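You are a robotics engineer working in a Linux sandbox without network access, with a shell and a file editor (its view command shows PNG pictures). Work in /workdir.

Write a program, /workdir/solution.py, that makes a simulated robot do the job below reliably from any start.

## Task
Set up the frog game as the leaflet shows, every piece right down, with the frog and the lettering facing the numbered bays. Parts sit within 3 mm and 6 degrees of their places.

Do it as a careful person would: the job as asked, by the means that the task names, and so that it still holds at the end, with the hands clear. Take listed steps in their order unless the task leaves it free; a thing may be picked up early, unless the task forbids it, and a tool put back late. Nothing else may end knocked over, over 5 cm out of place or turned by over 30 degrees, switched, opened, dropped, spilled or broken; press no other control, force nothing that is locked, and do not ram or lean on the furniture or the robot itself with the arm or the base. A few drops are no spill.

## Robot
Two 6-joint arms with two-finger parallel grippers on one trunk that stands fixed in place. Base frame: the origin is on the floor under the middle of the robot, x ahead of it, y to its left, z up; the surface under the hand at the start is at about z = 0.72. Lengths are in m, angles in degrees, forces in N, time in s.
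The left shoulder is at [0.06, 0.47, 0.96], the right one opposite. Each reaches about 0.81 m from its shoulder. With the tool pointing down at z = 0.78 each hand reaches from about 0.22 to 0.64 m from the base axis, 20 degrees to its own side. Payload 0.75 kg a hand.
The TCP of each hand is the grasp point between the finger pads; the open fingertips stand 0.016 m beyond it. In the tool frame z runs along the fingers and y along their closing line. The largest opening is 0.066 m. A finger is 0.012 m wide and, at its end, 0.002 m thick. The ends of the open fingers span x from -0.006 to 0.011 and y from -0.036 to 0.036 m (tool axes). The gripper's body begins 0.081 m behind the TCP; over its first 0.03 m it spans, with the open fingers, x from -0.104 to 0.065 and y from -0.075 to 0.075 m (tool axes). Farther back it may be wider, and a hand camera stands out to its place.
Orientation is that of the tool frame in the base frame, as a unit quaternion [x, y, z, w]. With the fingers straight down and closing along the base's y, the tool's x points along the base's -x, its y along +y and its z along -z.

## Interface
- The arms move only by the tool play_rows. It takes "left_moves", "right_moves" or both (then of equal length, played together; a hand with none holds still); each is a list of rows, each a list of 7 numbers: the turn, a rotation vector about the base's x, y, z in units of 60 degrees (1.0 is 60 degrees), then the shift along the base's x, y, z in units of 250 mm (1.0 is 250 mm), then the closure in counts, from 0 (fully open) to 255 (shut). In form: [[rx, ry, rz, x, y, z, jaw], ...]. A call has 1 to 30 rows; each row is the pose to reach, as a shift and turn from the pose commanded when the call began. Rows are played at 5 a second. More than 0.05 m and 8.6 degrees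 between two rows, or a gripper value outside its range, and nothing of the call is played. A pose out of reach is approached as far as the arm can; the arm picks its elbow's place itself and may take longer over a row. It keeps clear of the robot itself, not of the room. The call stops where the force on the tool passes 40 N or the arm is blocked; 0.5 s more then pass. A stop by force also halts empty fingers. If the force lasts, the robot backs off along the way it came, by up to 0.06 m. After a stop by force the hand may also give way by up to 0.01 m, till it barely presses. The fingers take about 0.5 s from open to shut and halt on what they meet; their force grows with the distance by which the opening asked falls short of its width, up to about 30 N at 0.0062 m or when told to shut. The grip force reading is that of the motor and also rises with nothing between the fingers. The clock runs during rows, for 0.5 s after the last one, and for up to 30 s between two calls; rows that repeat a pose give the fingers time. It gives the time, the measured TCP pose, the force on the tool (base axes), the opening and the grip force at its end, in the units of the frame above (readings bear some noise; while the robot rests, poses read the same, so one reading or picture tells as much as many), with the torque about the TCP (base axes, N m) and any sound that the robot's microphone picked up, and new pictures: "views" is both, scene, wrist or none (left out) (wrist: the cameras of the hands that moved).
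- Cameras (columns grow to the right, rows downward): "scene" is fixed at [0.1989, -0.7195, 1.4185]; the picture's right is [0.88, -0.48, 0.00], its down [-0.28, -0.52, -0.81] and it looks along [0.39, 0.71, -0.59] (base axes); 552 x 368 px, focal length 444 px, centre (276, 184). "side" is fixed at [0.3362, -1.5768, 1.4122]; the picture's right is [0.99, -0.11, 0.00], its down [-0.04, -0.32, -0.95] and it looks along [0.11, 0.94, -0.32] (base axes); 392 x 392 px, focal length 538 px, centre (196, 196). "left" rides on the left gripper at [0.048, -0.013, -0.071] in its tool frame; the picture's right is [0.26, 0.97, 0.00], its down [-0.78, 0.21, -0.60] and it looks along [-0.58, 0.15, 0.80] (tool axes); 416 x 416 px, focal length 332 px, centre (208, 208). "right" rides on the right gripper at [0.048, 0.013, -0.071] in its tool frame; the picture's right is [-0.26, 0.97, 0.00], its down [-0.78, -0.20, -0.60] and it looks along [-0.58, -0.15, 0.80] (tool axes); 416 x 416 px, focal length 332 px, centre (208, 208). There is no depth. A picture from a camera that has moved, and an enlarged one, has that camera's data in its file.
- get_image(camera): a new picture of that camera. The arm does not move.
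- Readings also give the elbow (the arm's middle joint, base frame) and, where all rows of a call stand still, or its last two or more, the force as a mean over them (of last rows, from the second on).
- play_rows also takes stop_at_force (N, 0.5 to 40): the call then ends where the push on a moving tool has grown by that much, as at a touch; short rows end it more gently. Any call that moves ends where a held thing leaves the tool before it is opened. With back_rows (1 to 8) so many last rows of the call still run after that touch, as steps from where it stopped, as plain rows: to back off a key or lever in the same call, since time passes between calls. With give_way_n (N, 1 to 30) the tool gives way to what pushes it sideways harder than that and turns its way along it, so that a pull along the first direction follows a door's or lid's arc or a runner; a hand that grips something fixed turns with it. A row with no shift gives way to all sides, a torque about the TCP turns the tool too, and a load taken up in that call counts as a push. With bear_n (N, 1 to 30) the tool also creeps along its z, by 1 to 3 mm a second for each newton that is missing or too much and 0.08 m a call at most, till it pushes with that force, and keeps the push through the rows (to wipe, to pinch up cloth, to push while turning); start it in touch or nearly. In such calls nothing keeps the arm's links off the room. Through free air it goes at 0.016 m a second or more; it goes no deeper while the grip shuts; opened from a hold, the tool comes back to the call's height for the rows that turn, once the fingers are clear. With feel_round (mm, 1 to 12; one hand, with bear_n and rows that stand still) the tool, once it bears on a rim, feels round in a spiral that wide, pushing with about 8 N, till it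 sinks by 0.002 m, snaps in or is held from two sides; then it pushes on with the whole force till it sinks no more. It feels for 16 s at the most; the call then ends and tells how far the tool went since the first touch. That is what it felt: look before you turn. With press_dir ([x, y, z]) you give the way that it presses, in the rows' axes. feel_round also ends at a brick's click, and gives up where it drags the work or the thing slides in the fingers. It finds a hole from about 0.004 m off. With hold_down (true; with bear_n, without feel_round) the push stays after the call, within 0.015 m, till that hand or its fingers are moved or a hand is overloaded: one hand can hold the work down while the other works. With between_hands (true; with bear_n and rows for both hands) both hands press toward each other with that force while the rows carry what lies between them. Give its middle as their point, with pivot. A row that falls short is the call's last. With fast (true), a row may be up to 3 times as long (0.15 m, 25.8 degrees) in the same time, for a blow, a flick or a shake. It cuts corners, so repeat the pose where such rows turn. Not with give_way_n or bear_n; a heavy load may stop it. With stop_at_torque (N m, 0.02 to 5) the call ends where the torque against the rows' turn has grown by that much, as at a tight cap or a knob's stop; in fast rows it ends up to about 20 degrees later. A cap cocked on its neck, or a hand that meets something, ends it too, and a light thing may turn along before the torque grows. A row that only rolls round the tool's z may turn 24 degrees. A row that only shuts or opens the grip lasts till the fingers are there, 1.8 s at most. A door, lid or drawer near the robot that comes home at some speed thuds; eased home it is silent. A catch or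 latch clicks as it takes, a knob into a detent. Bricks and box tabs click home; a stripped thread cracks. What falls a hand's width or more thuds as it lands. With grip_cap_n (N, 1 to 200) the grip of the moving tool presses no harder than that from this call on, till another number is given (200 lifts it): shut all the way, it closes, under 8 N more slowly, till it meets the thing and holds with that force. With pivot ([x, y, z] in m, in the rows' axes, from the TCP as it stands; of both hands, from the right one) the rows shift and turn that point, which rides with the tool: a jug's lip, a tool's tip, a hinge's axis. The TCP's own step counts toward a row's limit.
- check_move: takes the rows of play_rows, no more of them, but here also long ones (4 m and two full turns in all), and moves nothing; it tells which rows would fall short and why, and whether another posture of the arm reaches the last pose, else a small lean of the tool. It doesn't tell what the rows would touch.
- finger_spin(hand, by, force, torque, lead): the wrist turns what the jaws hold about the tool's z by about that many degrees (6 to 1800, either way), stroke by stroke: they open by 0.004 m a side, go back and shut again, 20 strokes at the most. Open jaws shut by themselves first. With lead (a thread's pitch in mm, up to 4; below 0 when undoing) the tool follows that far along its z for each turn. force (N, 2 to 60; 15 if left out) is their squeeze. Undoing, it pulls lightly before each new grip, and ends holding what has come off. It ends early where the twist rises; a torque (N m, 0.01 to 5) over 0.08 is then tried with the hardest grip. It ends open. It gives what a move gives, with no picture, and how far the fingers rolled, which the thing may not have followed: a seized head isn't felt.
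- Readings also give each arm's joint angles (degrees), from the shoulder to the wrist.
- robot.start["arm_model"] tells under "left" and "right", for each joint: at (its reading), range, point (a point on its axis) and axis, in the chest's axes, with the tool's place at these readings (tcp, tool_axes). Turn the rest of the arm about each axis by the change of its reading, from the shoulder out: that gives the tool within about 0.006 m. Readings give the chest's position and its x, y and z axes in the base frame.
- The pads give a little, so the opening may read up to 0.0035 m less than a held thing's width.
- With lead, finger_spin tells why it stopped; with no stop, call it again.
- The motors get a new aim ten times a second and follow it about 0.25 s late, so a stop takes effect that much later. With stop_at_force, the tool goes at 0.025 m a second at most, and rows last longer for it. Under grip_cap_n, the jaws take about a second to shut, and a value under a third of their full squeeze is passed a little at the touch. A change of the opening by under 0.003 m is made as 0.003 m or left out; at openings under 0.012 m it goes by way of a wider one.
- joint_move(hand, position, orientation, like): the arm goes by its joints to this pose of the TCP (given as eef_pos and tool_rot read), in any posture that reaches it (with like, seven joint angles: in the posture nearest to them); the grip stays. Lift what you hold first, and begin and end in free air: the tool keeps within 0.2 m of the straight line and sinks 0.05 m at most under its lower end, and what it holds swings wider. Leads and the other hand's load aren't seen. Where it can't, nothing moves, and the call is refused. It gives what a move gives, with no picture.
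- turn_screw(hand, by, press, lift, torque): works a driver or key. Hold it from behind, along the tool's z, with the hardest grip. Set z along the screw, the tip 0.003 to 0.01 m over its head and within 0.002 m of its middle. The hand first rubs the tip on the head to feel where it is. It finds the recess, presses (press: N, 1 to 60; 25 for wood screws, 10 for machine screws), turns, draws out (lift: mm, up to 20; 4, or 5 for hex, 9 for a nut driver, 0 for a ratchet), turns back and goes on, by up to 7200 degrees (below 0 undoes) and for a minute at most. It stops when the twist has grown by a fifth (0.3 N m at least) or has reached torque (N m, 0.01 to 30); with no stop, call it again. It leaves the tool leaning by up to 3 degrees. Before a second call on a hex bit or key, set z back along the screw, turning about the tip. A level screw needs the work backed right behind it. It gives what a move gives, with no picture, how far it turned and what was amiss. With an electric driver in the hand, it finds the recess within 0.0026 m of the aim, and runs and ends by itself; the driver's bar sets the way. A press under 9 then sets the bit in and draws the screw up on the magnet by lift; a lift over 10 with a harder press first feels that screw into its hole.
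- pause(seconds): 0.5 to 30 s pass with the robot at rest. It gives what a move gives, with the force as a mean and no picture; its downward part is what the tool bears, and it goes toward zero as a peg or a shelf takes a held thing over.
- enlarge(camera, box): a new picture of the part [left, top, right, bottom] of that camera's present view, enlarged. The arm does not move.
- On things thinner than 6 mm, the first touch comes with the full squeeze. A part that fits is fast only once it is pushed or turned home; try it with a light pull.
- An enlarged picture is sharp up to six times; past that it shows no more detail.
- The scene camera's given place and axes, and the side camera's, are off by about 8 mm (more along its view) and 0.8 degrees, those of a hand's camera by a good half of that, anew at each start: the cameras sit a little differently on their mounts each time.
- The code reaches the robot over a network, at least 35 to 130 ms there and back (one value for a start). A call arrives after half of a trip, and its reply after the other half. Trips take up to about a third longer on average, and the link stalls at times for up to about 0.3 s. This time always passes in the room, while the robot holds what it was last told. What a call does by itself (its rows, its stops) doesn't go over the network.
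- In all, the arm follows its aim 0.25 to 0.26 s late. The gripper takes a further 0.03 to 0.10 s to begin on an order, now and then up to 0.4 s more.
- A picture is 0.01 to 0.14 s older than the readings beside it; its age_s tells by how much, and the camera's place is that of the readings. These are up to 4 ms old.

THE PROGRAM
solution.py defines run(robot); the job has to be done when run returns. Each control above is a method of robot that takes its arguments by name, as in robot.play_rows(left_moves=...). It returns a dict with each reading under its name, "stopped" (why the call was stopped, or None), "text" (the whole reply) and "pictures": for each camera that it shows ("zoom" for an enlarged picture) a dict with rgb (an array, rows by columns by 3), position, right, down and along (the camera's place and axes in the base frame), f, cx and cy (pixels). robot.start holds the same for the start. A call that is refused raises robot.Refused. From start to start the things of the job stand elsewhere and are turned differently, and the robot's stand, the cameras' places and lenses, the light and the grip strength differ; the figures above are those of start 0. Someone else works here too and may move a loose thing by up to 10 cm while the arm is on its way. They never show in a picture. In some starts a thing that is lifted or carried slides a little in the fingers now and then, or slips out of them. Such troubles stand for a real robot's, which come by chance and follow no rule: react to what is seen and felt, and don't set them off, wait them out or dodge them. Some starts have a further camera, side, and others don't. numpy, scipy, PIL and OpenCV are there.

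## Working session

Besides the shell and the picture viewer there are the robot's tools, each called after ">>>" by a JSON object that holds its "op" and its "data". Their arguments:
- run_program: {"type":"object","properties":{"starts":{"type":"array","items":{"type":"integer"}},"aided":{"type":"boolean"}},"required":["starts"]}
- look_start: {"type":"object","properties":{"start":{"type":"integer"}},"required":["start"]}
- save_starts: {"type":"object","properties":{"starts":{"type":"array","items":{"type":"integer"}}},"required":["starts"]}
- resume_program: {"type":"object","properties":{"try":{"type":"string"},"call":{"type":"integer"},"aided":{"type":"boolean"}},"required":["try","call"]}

Start 0 reads:
time: 0.0
left_eef_pos: [0.3286, 0.1298, 1.059]
left_tool_rot: [0.002, 1.0, 0.006, -0.004]
left_ft_force: [-0.9, 0.0, 0.8]
left_moment: [-0.04, -0.01, 0.03]
left_finger_gap: 0.066
left_finger_force: 0.0
left_joint angles: [51.7, 15.5, 0.0, 69.6, 0.0, 95.8, 51.5]
left_elbow: [0.1451, 0.3621, 1.233]
right_eef_pos: [0.2616, -0.121, 1.0795]
right_tool_rot: [-0.002, 1.0, -0.005, -0.004]
right_ft_force: [0.1, -0.5, -0.2]
right_moment: [-0.02, -0.01, 0.0]
right_finger_gap: 0.066
right_finger_force: 0.1
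right_joint angles: [59.9, 9.4, 0.0, 74.2, 0.2, 97.2, 59.7]
right_elbow: [0.114, -0.377, 1.2461]
chest position: [-0.0001, -0.0, 0.9601]
chest axes: [[1.0, 0.0, 0.0], [0.0, 1.0, 0.0], [0.0, 0.0, 1.0]]
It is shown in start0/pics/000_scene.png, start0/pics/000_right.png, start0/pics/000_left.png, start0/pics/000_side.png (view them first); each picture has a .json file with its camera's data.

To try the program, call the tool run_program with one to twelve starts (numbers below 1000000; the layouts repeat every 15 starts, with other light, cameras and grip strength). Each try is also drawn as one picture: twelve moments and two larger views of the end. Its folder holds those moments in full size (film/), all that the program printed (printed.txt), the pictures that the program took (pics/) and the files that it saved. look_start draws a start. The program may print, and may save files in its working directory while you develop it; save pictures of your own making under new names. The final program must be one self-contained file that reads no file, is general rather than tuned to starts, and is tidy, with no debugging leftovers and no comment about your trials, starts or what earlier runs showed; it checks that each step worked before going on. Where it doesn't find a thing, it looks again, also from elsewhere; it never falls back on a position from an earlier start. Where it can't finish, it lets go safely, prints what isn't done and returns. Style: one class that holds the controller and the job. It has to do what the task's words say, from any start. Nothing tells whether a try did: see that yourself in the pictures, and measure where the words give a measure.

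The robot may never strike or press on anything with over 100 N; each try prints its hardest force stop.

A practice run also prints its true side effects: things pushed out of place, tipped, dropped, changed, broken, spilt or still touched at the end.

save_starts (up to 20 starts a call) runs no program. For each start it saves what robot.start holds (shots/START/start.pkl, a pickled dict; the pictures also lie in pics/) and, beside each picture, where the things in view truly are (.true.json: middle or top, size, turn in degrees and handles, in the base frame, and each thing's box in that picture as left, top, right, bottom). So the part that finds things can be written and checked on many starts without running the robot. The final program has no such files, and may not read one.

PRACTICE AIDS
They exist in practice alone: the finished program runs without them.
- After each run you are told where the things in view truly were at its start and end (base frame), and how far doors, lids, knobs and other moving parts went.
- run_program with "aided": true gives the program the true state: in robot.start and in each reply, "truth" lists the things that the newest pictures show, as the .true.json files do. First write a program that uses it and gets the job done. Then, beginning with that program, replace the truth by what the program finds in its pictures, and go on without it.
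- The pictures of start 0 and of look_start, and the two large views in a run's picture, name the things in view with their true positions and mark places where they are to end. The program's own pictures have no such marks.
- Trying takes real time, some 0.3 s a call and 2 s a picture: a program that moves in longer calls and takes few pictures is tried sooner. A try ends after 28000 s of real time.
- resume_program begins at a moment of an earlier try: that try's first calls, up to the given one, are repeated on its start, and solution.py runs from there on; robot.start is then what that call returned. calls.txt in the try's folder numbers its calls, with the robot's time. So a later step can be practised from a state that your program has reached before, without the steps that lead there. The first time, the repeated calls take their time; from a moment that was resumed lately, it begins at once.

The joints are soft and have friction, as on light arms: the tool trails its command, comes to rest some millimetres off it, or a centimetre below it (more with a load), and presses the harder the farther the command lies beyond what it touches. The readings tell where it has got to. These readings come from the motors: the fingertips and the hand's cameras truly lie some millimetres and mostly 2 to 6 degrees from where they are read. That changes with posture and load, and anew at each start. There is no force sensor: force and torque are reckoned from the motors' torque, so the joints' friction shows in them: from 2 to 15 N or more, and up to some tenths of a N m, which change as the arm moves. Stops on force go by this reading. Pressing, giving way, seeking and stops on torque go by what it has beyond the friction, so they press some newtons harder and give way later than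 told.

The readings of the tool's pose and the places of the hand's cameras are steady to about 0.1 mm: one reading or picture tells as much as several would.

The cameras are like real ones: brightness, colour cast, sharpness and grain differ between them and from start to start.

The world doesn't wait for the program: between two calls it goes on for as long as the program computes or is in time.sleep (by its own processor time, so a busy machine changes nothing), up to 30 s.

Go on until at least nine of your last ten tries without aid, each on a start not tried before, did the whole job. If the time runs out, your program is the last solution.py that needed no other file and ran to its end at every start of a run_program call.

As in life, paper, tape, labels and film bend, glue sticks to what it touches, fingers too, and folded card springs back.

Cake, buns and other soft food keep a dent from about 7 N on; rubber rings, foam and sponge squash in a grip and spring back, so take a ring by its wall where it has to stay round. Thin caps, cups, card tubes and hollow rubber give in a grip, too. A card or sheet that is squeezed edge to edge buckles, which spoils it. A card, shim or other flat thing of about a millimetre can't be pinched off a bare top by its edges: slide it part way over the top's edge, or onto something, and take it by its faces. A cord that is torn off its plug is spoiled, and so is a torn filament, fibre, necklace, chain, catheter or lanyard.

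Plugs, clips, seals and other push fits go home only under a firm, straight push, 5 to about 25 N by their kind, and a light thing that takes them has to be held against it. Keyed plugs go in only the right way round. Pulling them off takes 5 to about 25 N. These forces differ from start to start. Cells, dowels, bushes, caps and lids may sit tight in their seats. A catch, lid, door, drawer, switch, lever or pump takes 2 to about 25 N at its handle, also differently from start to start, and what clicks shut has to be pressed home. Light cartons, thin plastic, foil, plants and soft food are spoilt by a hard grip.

```bash
cd /workdir; ls -laR . | head -50; cat start0/pics/*.json; nproc; free -g; python3 -c "import cv2, scipy, numpy; print(cv2.__version__, scipy.__version__, numpy.__version__)"
```

```text
.:
total 16
drwxr-xr-x  4 agent agent 4096 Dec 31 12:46 .
drwxr-xr-x 22 root  root  4096 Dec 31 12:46 ..
drwxr-xr-x  2 agent agent 4096 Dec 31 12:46 pics
drwxr-xr-x  3 agent agent 4096 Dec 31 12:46 start0

./pics:
total 8
drwxr-xr-x 2 agent agent 4096 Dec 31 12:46 .
drwxr-xr-x 4 agent agent 4096 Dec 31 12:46 ..

./start0:
total 12
drwxr-xr-x 3 agent agent 4096 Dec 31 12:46 .
drwxr-xr-x 4 agent agent 4096 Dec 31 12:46 ..
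drwxr-xr-x 2 agent agent 4096 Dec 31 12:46 pics

./start0/pics:
total 1060
drwxr-xr-x 2 agent agent   4096 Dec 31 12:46 .
drwxr-xr-x 3 agent agent   4096 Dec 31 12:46 ..
-rw-r--r-- 1 agent agent    197 Jan  1  1970 000_left.json
-rw-r--r-- 1 agent agent 240449 Jan  1  1970 000_left.png
-rw-r--r-- 1 agent agent    201 Jan  1  1970 000_right.json
-rw-r--r-- 1 agent agent 247034 Jan  1  1970 000_right.png
-rw-r--r-- 1 agent agent    198 Jan  1  1970 000_scene.json
-rw-r--r-- 1 agent agent 322560 Jan  1  1970 000_scene.png
-rw-r--r-- 1 agent agent    199 Jan  1  1970 000_side.json
-rw-r--r-- 1 agent agent 245172 Jan  1  1970 000_side.png
{"position": [0.2802, 0.1166, 1.1298], "right": [-0.2525, 0.9676, 0.0119], "down": [0.7812, 0.1966, 0.5924], "along": [0.5708, 0.159, -0.8055], "f": 331.9, "cx": 208.0, "cy": 208.0, "age_s": 0.105}{"position": [0.2144, -0.1082, 1.1504], "right": [0.2526, 0.9675, -0.0156], "down": [0.7818, -0.1945, 0.5925], "along": [0.5702, -0.1618, -0.8054], "f": 331.9, "cx": 208.0, "cy": 208.0, "age_s": 0.127}{"position": [0.1989, -0.7195, 1.4185], "right": [0.876, -0.4823, 0.0], "down": [-0.2847, -0.5171, -0.8072], "along": [0.3893, 0.7071, -0.5903], "f": 444.2, "cx": 276.0, "cy": 184.0, "age_s": 0.095}{"position": [0.3362, -1.5768, 1.4122], "right": [0.9937, -0.1117, 0.0], "down": [-0.0355, -0.3159, -0.9481], "along": [0.1059, 0.9422, -0.3179], "f": 538.5, "cx": 196.0, "cy": 196.0, "age_s": 0.107}2
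               total        used        free      shared  buff/cache   available
Mem:               3           0           3           0           0           3
Swap:              0           0           0
4.12.0 1.16.1 2.3.5
```

View /workdir/start0/pics/000_scene.png

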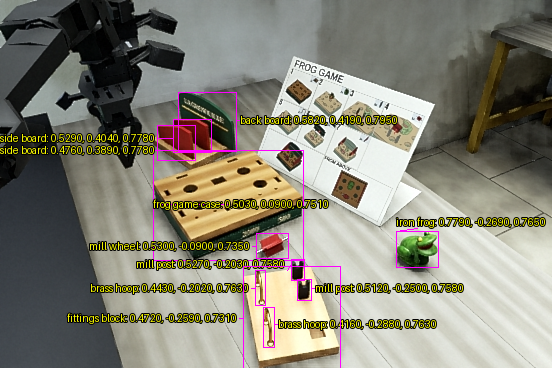

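View /workdir/start0/pics/000_right.png

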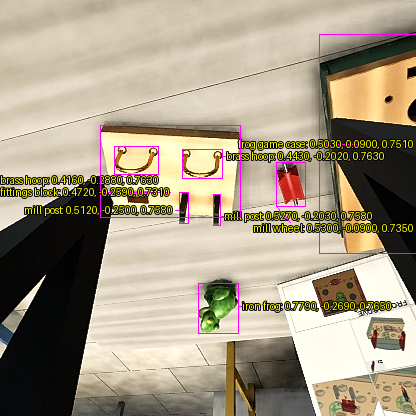

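View /workdir/start0/pics/000_left.png

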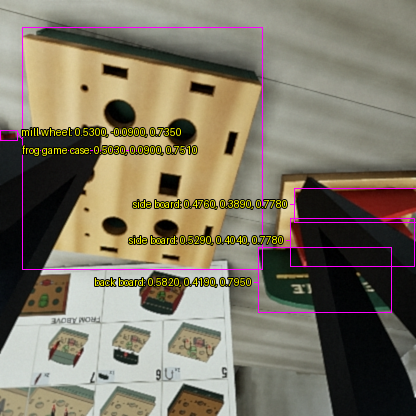

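View /workdir/start0/pics/000_side.png

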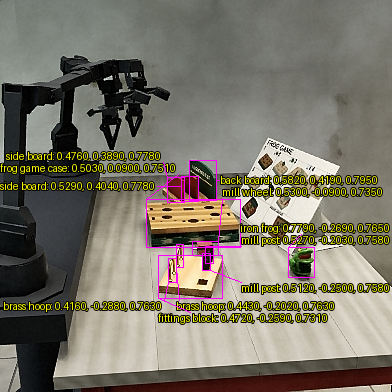

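>>> {"op": "save_starts", "data": {"starts": [0,1,2,3,4,5,6,7,8,9,10,11,12,13,14]}}

```text
shots/0: start.pkl, pics/000_scene.true.json, pics/000_right.true.json, pics/000_left.true.json, pics/000_side.true.json
shots/1: start.pkl, pics/000_scene.true.json, pics/000_right.true.json, pics/000_left.true.json, pics/000_side.true.json
shots/2: start.pkl, pics/000_scene.true.json, pics/000_right.true.json, pics/000_left.true.json, pics/000_side.true.json
shots/3: start.pkl, pics/000_scene.true.json, pics/000_right.true.json, pics/000_left.true.json, pics/000_side.true.json
shots/4: start.pkl, pics/000_scene.true.json, pics/000_right.true.json, pics/000_left.true.json, pics/000_side.true.json
shots/5: start.pkl, pics/000_scene.true.json, pics/000_right.true.json, pics/000_left.true.json, pics/000_side.true.json
shots/6: start.pkl, pics/000_scene.true.json, pics/000_right.true.json, pics/000_left.true.json, pics/000_side.true.json
shots/7: start.pkl, pics/000_scene.true.json, pics/000_right.true.json, pics/000_left.true.json, pics/000_side.true.json
shots/8: start.pkl, pics/000_scene.true.json, pics/000_right.true.json, pics/000_left.true.json, pics/000_side.true.json
shots/9: start.pkl, pics/000_scene.true.json, pics/000_right.true.json, pics/000_left.true.json, pics/000_side.true.json
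shots/10: start.pkl, pics/000_scene.true.json, pics/000_right.true.json, pics/000_left.true.json, pics/000_side.true.json
shots/11: start.pkl, pics/000_scene.true.json, pics/000_right.true.json, pics/000_left.true.json, pics/000_side.true.json
shots/12: start.pkl, pics/000_scene.true.json, pics/000_right.true.json, pics/000_left.true.json, pics/000_side.true.json
shots/13: start.pkl, pics/000_scene.true.json, pics/000_right.true.json, pics/000_left.true.json, pics/000_side.true.json
shots/14: start.pkl, pics/000_scene.true.json, pics/000_right.true.json, pics/000_left.true.json, pics/000_side.true.json
```

```bash
cd /workdir; cat > solution.py <<'E'
import pickle
def run(robot):
    print(robot.start['text'])
    print({k:v for k,v in robot.start.items() if k not in('pictures','text')})
    r=robot.enlarge(camera='scene',box=[260,45,440,230])
    print(r['text']); print({k:(v if k!='rgb' else v.shape) for k,v in r['pictures']['zoom'].items()})
    for b in ([275,55,365,125],[340,80,430,160],[265,100,355,180],[310,140,400,220],[150,145,310,270],[235,230,345,368],[385,220,450,280],[145,85,245,170]):
        r=robot.enlarge(camera='scene',box=b)
        print({k:(v if k!='rgb' else v.shape) for k,v in r['pictures']['zoom'].items()})
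E
```

```text
(no output)
```

>>> {"op": "run_program", "data": {"starts": [0], "aided": true}}

```text
start 0: the program ran to its end; ended at 1 s after 9 calls; force stops 0; side effects: none; picture: runs/002_start0/film.png
truly, at the start (base frame, m): frog game case middle [0.503, 0.09, 0.751], turned 3.0 degrees; back board middle [0.582, 0.419, 0.795], turned -75.0 degrees; side board middle [0.529, 0.404, 0.778], turned -75.0 degrees; side board middle [0.476, 0.389, 0.778], turned -75.0 degrees; brass hoop middle [0.443, -0.202, 0.763], turned -108.0 degrees; mill post middle [0.527, -0.203, 0.758], turned -108.0 degrees; brass hoop middle [0.416, -0.288, 0.763], turned -108.0 degrees; mill post middle [0.512, -0.25, 0.758], turned -108.0 degrees; mill wheel middle [0.53, -0.09, 0.735], turned -174.0 degrees; iron frog middle [0.779, -0.269, 0.765], turned 12.0 degrees; fittings block middle [0.472, -0.259, 0.731], turned -108.0 degrees
truly, at the end (base frame, m): frog game case middle [0.503, 0.09, 0.751], turned 3.0 degrees; back board middle [0.582, 0.419, 0.795], turned -75.0 degrees; side board middle [0.529, 0.404, 0.778], turned -75.0 degrees; side board middle [0.476, 0.389, 0.778], turned -75.0 degrees; brass hoop middle [0.443, -0.202, 0.763], turned -108.0 degrees; mill post middle [0.527, -0.203, 0.758], turned -108.0 degrees; brass hoop middle [0.416, -0.288, 0.763], turned -108.0 degrees; mill post middle [0.512, -0.25, 0.758], turned -108.0 degrees; mill wheel middle [0.53, -0.09, 0.735], turned -174.0 degrees; iron frog middle [0.779, -0.269, 0.765], turned 12.0 degrees; fittings block middle [0.472, -0.259, 0.731], turned -108.0 degrees
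1209, 0.1196], 'tool_axes': [[-1.0, -0.0038, 0.0092], [-0.0039, 0.9999, -0.0113], [-0.0091, -0.0114, -0.9999]]}}}
1.99 times; it has an f, cx and cy of its own
{'position': array([ 0.1989, -0.7195,  1.4185]), 'right': array([ 0.876 , -0.4823,  0.    ]), 'down': array([-0.2847, -0.5171, -0.8072]), 'along': array([ 0.3893,  0.7071, -0.5903]), 'f': 883.6, 'cx': 128.8, 'cy': 276.5, 'age_s': 0.099, 'rgb': (368, 552, 3)}
{'position': array([ 0.1989, -0.7195,  1.4185]), 'right': array([ 0.876 , -0.4823,  0.    ]), 'down': array([-0.2847, -0.5171, -0.8072]), 'along': array([ 0.3893,  0.7071, -0.5903]), 'f': 2335.2, 'cx': 44.7, 'cy': 678.2, 'age_s': 0.119, 'rgb': (368, 552, 3)}
{'position': array([ 0.1989, -0.7195,  1.4185]), 'right': array([ 0.876 , -0.4823,  0.    ]), 'down': array([-0.2847, -0.5171, -0.8072]), 'along': array([ 0.3893,  0.7071, -0.5903]), 'f': 2043.3, 'cx': -225.4, 'cy': 478.4, 'age_s': 0.116, 'rgb': (368, 552, 3)}
{'position': array([ 0.1989, -0.7195,  1.4185]), 'right': array([ 0.876 , -0.4823,  0.    ]), 'down': array([-0.2847, -0.5171, -0.8072]), 'along': array([ 0.3893,  0.7071, -0.5903]), 'f': 2043.3, 'cx': 119.6, 'cy': 386.4, 'age_s': 0.116, 'rgb': (368, 552, 3)}
{'position': array([ 0.1989, -0.7195,  1.4185]), 'right': array([ 0.876 , -0.4823,  0.    ]), 'down': array([-0.2847, -0.5171, -0.8072]), 'along': array([ 0.3893,  0.7071, -0.5903]), 'f': 2043.3, 'cx': -87.4, 'cy': 202.4, 'age_s': 0.103, 'rgb': (368, 552, 3)}
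{'position': array([ 0.1989, -0.7195,  1.4185]), 'right': array([ 0.876 , -0.4823,  0.    ]), 'down': array([-0.2847, -0.5171, -0.8072]), 'along': array([ 0.3893,  0.7071, -0.5903]), 'f': 1307.7, 'cx': 411.4, 'cy': 114.8, 'age_s': 0.123, 'rgb': (368, 552, 3)}
{'position': array([ 0.1989, -0.7195,  1.4185]), 'right': array([ 0.876 , -0.4823,  0.    ]), 'down': array([-0.2847, -0.5171, -0.8072]), 'along': array([ 0.3893,  0.7071, -0.5903]), 'f': 1184.5, 'cx': 238.7, 'cy': -122.7, 'age_s': 0.123, 'rgb': (368, 552, 3)}
{'position': array([ 0.1989, -0.7195,  1.4185]), 'right': array([ 0.876 , -0.4823,  0.    ]), 'down': array([-0.2847, -0.5171, -0.8072]), 'along': array([ 0.3893,  0.7071, -0.5903]), 'f': 2724.4, 'cx': -591.9, 'cy': -220.8, 'age_s': 0.11, 'rgb': (368, 552, 3)}
{'position': array([ 0.1989, -0.7195,  1.4185]), 'right': array([ 0.876 , -0.4823,  0.    ]), 'down': array([-0.2847, -0.5171, -0.8072]), 'along': array([ 0.3893,  0.7071, -0.5903]), 'f': 1923.1, 'cx': 626.7, 'cy': 428.6, 'age_s': 0.12, 'rgb': (368, 552, 3)}
```

```bash
cd /workdir; ls -R runs | head -50; cat runs/002_start0/printed.txt | head -c 9000; cat shots/0/pics/000_scene.true.json
```

```text
runs:
002_start0

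runs/002_start0:
calls.txt
film
film.png
pics
printed.txt
solution.py

runs/002_start0/film:
00_0s.png
01_0s.png
02_0s.png
03_0s.png
04_0s.png
05_0s.png
06_1s.png
07_1s.png
08_1s.png
09_1s.png
10_1s.png
11_1s.png

runs/002_start0/pics:
000_left.json
000_left.png
000_right.json
000_right.png
000_scene.json
000_scene.png
000_side.json
000_side.png
001_zoom.json
001_zoom.png
002_zoom.json
002_zoom.png
003_zoom.json
003_zoom.png
004_zoom.json
004_zoom.png
005_zoom.json
005_zoom.png
006_zoom.json
006_zoom.png
007_zoom.json
007_zoom.png
008_zoom.json
008_zoom.png
time: 0.0
left_eef_pos: [0.3286, 0.1298, 1.059]
left_tool_rot: [0.002, 1.0, 0.006, -0.004]
left_ft_force: [-0.9, 0.0, 0.8]
left_moment: [-0.04, -0.01, 0.03]
left_finger_gap: 0.066
left_finger_force: 0.0
left_joint angles: [51.7, 15.5, 0.0, 69.6, 0.0, 95.8, 51.5]
left_elbow: [0.1451, 0.3621, 1.233]
right_eef_pos: [0.2616, -0.121, 1.0795]
right_tool_rot: [-0.002, 1.0, -0.005, -0.004]
right_ft_force: [0.1, -0.5, -0.2]
right_moment: [-0.02, -0.01, 0.0]
right_finger_gap: 0.066
right_finger_force: 0.1
right_joint angles: [59.9, 9.4, 0.0, 74.2, 0.2, 97.2, 59.7]
right_elbow: [0.114, -0.377, 1.2461]
chest position: [-0.0001, -0.0, 0.9601]
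chest axes: [[1.0, 0.0, 0.0], [0.0, 1.0, 0.0], [0.0, 0.0, 1.0]]
{'stopped': None, 'time': 0.0, 'left_eef_pos': [0.3286, 0.1298, 1.059], 'left_tool_rot': [0.002, 1.0, 0.006, -0.004], 'left_ft_force': [-0.9, 0.0, 0.8], 'left_moment': [-0.04, -0.01, 0.03], 'left_finger_gap': 0.066, 'left_finger_force': 0.0, 'left_joint angles': [51.7, 15.5, 0.0, 69.6, 0.0, 95.8, 51.5], 'left_elbow': [0.1451, 0.3621, 1.233], 'right_eef_pos': [0.2616, -0.121, 1.0795], 'right_tool_rot': [-0.002, 1.0, -0.005, -0.004], 'right_ft_force': [0.1, -0.5, -0.2], 'right_moment': [-0.02, -0.01, 0.0], 'right_finger_gap': 0.066, 'right_finger_force': 0.1, 'right_joint angles': [59.9, 9.4, 0.0, 74.2, 0.2, 97.2, 59.7], 'right_elbow': [0.114, -0.377, 1.2461], 'chest position': [-0.0001, -0.0, 0.9601], 'chest axes': [[1.0, 0.0, 0.0], [0.0, 1.0, 0.0], [0.0, 0.0, 1.0]], 'truth': [{'name': 'frog game case', 'centre': [0.503, 0.09, 0.751], 'size': [0.28, 0.24, 0.062], 'yaw': 3.0, 'tilt': 0, 'foot_top_z': [0.72, 0.782]}, {'name': 'back board', 'centre': [0.582, 0.419, 0.795], 'size': [0.259, 0.009, 0.135], 'yaw': -75.0, 'tilt': 0, 'foot_top_z': [0.728, 0.863]}, {'name': 'side board', 'centre': [0.529, 0.404, 0.778], 'size': [0.168, 0.009, 0.1], 'yaw': -75.0, 'tilt': 0, 'foot_top_z': [0.728, 0.828]}, {'name': 'side board', 'centre': [0.476, 0.389, 0.778], 'size': [0.168, 0.009, 0.1], 'yaw': -75.0, 'tilt': 0, 'foot_top_z': [0.728, 0.828]}, {'name': 'brass hoop', 'centre': [0.443, -0.202, 0.763], 'size': [0.056, 0.012, 0.071], 'yaw': -108.0, 'tilt': 0, 'foot_top_z': [0.728, 0.799]}, {'name': 'mill post', 'centre': [0.527, -0.203, 0.758], 'size': [0.008, 0.022, 0.06], 'yaw': -108.0, 'tilt': 0, 'foot_top_z': [0.728, 0.788]}, {'name': 'brass hoop', 'centre': [0.416, -0.288, 0.763], 'size': [0.056, 0.012, 0.071], 'yaw': -108.0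, 'tilt': 0, 'foot_top_z': [0.728, 0.799]}, {'name': 'mill post', 'centre': [0.512, -0.25, 0.758], 'size': [0.008, 0.022, 0.06], 'yaw': -108.0, 'tilt': 0, 'foot_top_z': [0.728, 0.788]}, {'name': 'mill wheel', 'centre': [0.53, -0.09, 0.735], 'size': [0.082, 0.03, 0.03], 'yaw': -174.0, 'tilt': 0, 'foot_top_z': [0.72, 0.75]}, {'name': 'iron frog', 'centre': [0.779, -0.269, 0.765], 'size': [0.056, 0.08, 0.09], 'yaw': 12.0, 'tilt': 0, 'foot_top_z': [0.72, 0.81]}, {'name': 'fittings block', 'centre': [0.472, -0.259, 0.731], 'size': [0.19, 0.14, 0.023], 'yaw': -108.0, 'tilt': 0, 'foot_top_z': [0.72, 0.743]}], 'arm_model': {'left': {'at': [51.72, 15.51, 0.0, 69.61, -0.04, 95.79, 51.47], 'range': [[-175.0, 175.0], [-104.0, 70.0], [0.0, 0.0], [2.0, 178.0], [-175.0, 175.0], [-105.0, 126.0], [-175.0, 175.0]], 'point': [[0.06, 0.47, -0.0481], [0.06, 0.47, 0.0], [0.06, 0.47, 0.0], [0.1452, 0.362, 0.2732], [0.2687, 0.2056, 0.2902], [0.3304, 0.1274, 0.2987], [0.3295, 0.1287, 0.1939]], 'axis': [[0.0, 0.0, -1.0], [0.785, 0.6195, 0.0], [0.0, 0.0, 0.0], [0.785, 0.6195, 0.0], [-0.6173, 0.7821, -0.0851], [0.7849, 0.6196, 0.0007], [0.0092, -0.0129, 0.9999]], 'slides': [False, False, False, False, False, False, False], 'tcp': [0.3286, 0.1299, 0.099], 'tool_axes': [[-1.0, 0.0034, 0.0085], [0.0035, 0.9999, 0.0129], [-0.0084, 0.0129, -0.9999]]}, 'right': {'at': [59.92, 9.42, 0.0, 74.24, 0.17, 97.19, 59.68], 'range': [[-175.0, 175.0], [-104.0, 70.0], [0.0, 0.0], [2.0, 178.0], [-175.0, 175.0], [-105.0, 126.0], [-175.0, 175.0]], 'point': [[0.06, -0.47, -0.048], [0.06, -0.47, 0.0], [0.06, -0.47, 0.0], [0.114, -0.3767, 0.2862], [0.2137, -0.2047, 0.3083], [0.2635, -0.1187, 0.3194], [0.2624, -0.1199, 0.2146]], 'axis': [[0.0, 0.0, 1.0], [-0.8654, 0.5012, 0.0], [0.0, 0.0, 0.0], [-0.8654, 0.5012, 0.0], [0.4981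, 0.8601, 0.1105], [-0.8655, 0.5009, 0.0029], [-0.0099, -0.0114, -0.9999]], 'slides': [False, False, False, False, False, False, False], 'tcp': [0.2616, -0.1209, 0.1196], 'tool_axes': [[-1.0, -0.0038, 0.0092], [-0.0039, 0.9999, -0.0113], [-0.0091, -0.0114, -0.9999]]}}}
1.99 times; it has an f, cx and cy of its own
{'position': array([ 0.1989, -0.7195,  1.4185]), 'right': array([ 0.876 , -0.4823,  0.    ]), 'down': array([-0.2847, -0.5171, -0.8072]), 'along': array([ 0.3893,  0.7071, -0.5903]), 'f': 883.6, 'cx': 128.8, 'cy': 276.5, 'age_s': 0.099, 'rgb': (368, 552, 3)}
{'position': array([ 0.1989, -0.7195,  1.4185]), 'right': array([ 0.876 , -0.4823,  0.    ]), 'down': array([-0.2847, -0.5171, -0.8072]), 'along': array([ 0.3893,  0.7071, -0.5903]), 'f': 2335.2, 'cx': 44.7, 'cy': 678.2, 'age_s': 0.119, 'rgb': (368, 552, 3)}
{'position': array([ 0.1989, -0.7195,  1.4185]), 'right': array([ 0.876 , -0.4823,  0.    ]), 'down': array([-0.2847, -0.5171, -0.8072]), 'along': array([ 0.3893,  0.7071, -0.5903]), 'f': 2043.3, 'cx': -225.4, 'cy': 478.4, 'age_s': 0.116, 'rgb': (368, 552, 3)}
{'position': array([ 0.1989, -0.7195,  1.4185]), 'right': array([ 0.876 , -0.4823,  0.    ]), 'down': array([-0.2847, -0.5171, -0.8072]), 'along': array([ 0.3893,  0.7071, -0.5903]), 'f': 2043.3, 'cx': 119.6, 'cy': 386.4, 'age_s': 0.116, 'rgb': (368, 552, 3)}
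{'position': array([ 0.1989, -0.7195,  1.4185]), 'right': array([ 0.876 , -0.4823,  0.    ]), 'down': array([-0.2847, -0.5171, -0.8072]), 'along': array([ 0.3893,  0.7071, -0.5903]), 'f': 2043.3, 'cx': -87.4, 'cy': 202.4, 'age_s': 0.103, 'rgb': (368, 552, 3)}
{'position': array([ 0.1989, -0.7195,  1.4185]), 'right': array([ 0.876 , -0.4823,  0.    ]), 'down': array([-0.2847, -0.5171, -0.8072]), 'along': array([ 0.3893,  0.7071, -0.5903]), 'f': 1307.7, 'cx': 411.4, 'cy': 114.8, 'age_s': 0.123, 'rgb': (368, 552, 3)}
{'position': array([ 0.1989, -0.7195,  1.4185]), 'right': array([ 0.876 , -0.4823,  0.    ]), 'down': array([-0.2847, -0.5171, -0.8072]), 'along': array([ 0.3893,  0.7071, -0.5903]), 'f': 1184.5, 'cx': 238.7, 'cy': -122.7, 'age_s': 0.123, 'rgb': (368, 552, 3)}
{'position': array([ 0.1989, -0.7195,  1.4185]), 'right': array([ 0.876 , -0.4823,  0.    ]), 'down': array([-0.2847, -0.5171, -0.8072]), 'along': array([ 0.3893,  0.7071, -0.5903]), 'f': 2724.4, 'cx': -591.9, 'cy': -220.8, 'age_s': 0.11, 'rgb': (368, 552, 3)}
{'position': array([ 0.1989, -0.7195,  1.4185]), 'right': array([ 0.876 , -0.4823,  0.    ]), 'down': array([-0.2847, -0.5171, -0.8072]), 'along': array([ 0.3893,  0.7071, -0.5903]), 'f': 1923.1, 'cx': 626.7, 'cy': 428.6, 'age_s': 0.12, 'rgb': (368, 552, 3)}
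{"time_s": 0.0, "things": [{"name": "frog game case", "centre": [0.503, 0.09, 0.751], "size": [0.28, 0.24, 0.062], "yaw": 3.0, "tilt": 0, "foot_top_z": [0.72, 0.782], "box": [153, 150, 303, 260]}, {"name": "back board", "centre": [0.582, 0.419, 0.795], "size": [0.259, 0.009, 0.135], "yaw": -75.0, "tilt": 0, "foot_top_z": [0.728, 0.863], "box": [178, 92, 236, 151]}, {"name": "side board", "centre": [0.529, 0.404, 0.778], "size": [0.168, 0.009, 0.1], "yaw": -75.0, "tilt": 0, "foot_top_z": [0.728, 0.828], "box": [173, 119, 211, 152]}, {"name": "side board", "centre": [0.476, 0.389, 0.778], "size": [0.168, 0.009, 0.1], "yaw": -75.0, "tilt": 0, "foot_top_z": [0.728, 0.828], "box": [157, 125, 195, 160]}, {"name": "brass hoop", "centre": [0.443, -0.202, 0.763], "size": [0.056, 0.012, 0.071], "yaw": -108.0, "tilt": 0, "foot_top_z": [0.728, 0.799], "box": [255, 270, 265, 305]}, {"name": "mill post", "centre": [0.527, -0.203, 0.758], "size": [0.008, 0.022, 0.06], "yaw": -108.0, "tilt": 0, "foot_top_z": [0.728, 0.788], "box": [291, 259, 304, 280]}, {"name": "brass hoop", "centre": [0.416, -0.288, 0.763], "size": [0.056, 0.012, 0.071], "yaw": -108.0, "tilt": 0, "foot_top_z": [0.728, 0.799], "box": [263, 307, 274, 347]}, {"name": "mill post", "centre": [0.512, -0.25, 0.758], "size": [0.008, 0.022, 0.06], "yaw": -108.0, "tilt": 0, "foot_top_z": [0.728, 0.788], "box": [297, 279, 311, 300]}, {"name": "mill wheel", "centre": [0.53, -0.09, 0.735], "size": [0.082, 0.03, 0.03], "yaw": -174.0, "tilt": 0, "foot_top_z": [0.72, 0.75], "box": [256, 233, 288, 258]}, {"name": "iron frog", "centre": [0.779, -0.269, 0.765], "size": [0.056, 0.08, 0.09], "yaw": 12.0, "tilt": 0, "foot_top_z": [0.72, 0.81], "box": [396, 231, 438, 267]}, {"name": "fittings block", "centre": [0.472, -0.259, 0.731], "size":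 [0.19, 0.14, 0.023], "yaw": -108.0, "tilt": 0, "foot_top_z": [0.72, 0.743], "box": [243, 266, 340, 368]}]}
```

View /workdir/runs/002_start0/pics/001_zoom.png

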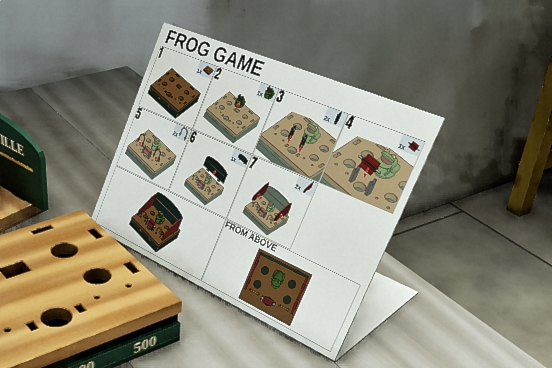

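```bash
cd /workdir; mkdir -p tmp; cat > mont.py <<'E'
import sys, cv2, numpy as np
# usage: mont.py out cols scale files...
out, cols, sc = sys.argv[1], int(sys.argv[2]), float(sys.argv[3])
ims=[cv2.imread(f) for f in sys.argv[4:]]
ims=[cv2.resize(i,None,fx=sc,fy=sc,interpolation=cv2.INTER_CUBIC if sc>1 else cv2.INTER_AREA) for i in ims]
h=max(i.shape[0] for i in ims); w=max(i.shape[1] for i in ims)
rows=(len(ims)+cols-1)//cols
M=np.zeros((rows*h,cols*w,3),np.uint8)
for k,(i,f) in enumerate(zip(ims,sys.argv[4:])):
    r,c=divmod(k,cols); M[r*h:r*h+i.shape[0],c*w:c*w+i.shape[1]]=i
    t='/'.join(f.replace('/pics','').split('/')[-2:])
    cv2.putText(M,t,(c*w+3,r*h+12),0,0.4,(0,0,0),3);cv2.putText(M,t,(c*w+3,r*h+12),0,0.4,(0,255,255),1)
cv2.imwrite(out,M)
E
python3 mont.py tmp/a.png 2 1.5 runs/002_start0/pics/00[2-5]_zoom.png; python3 mont.py tmp/b.png 2 1.5 runs/002_start0/pics/00[6-9]_zoom.png
```

```text
(no output)
```

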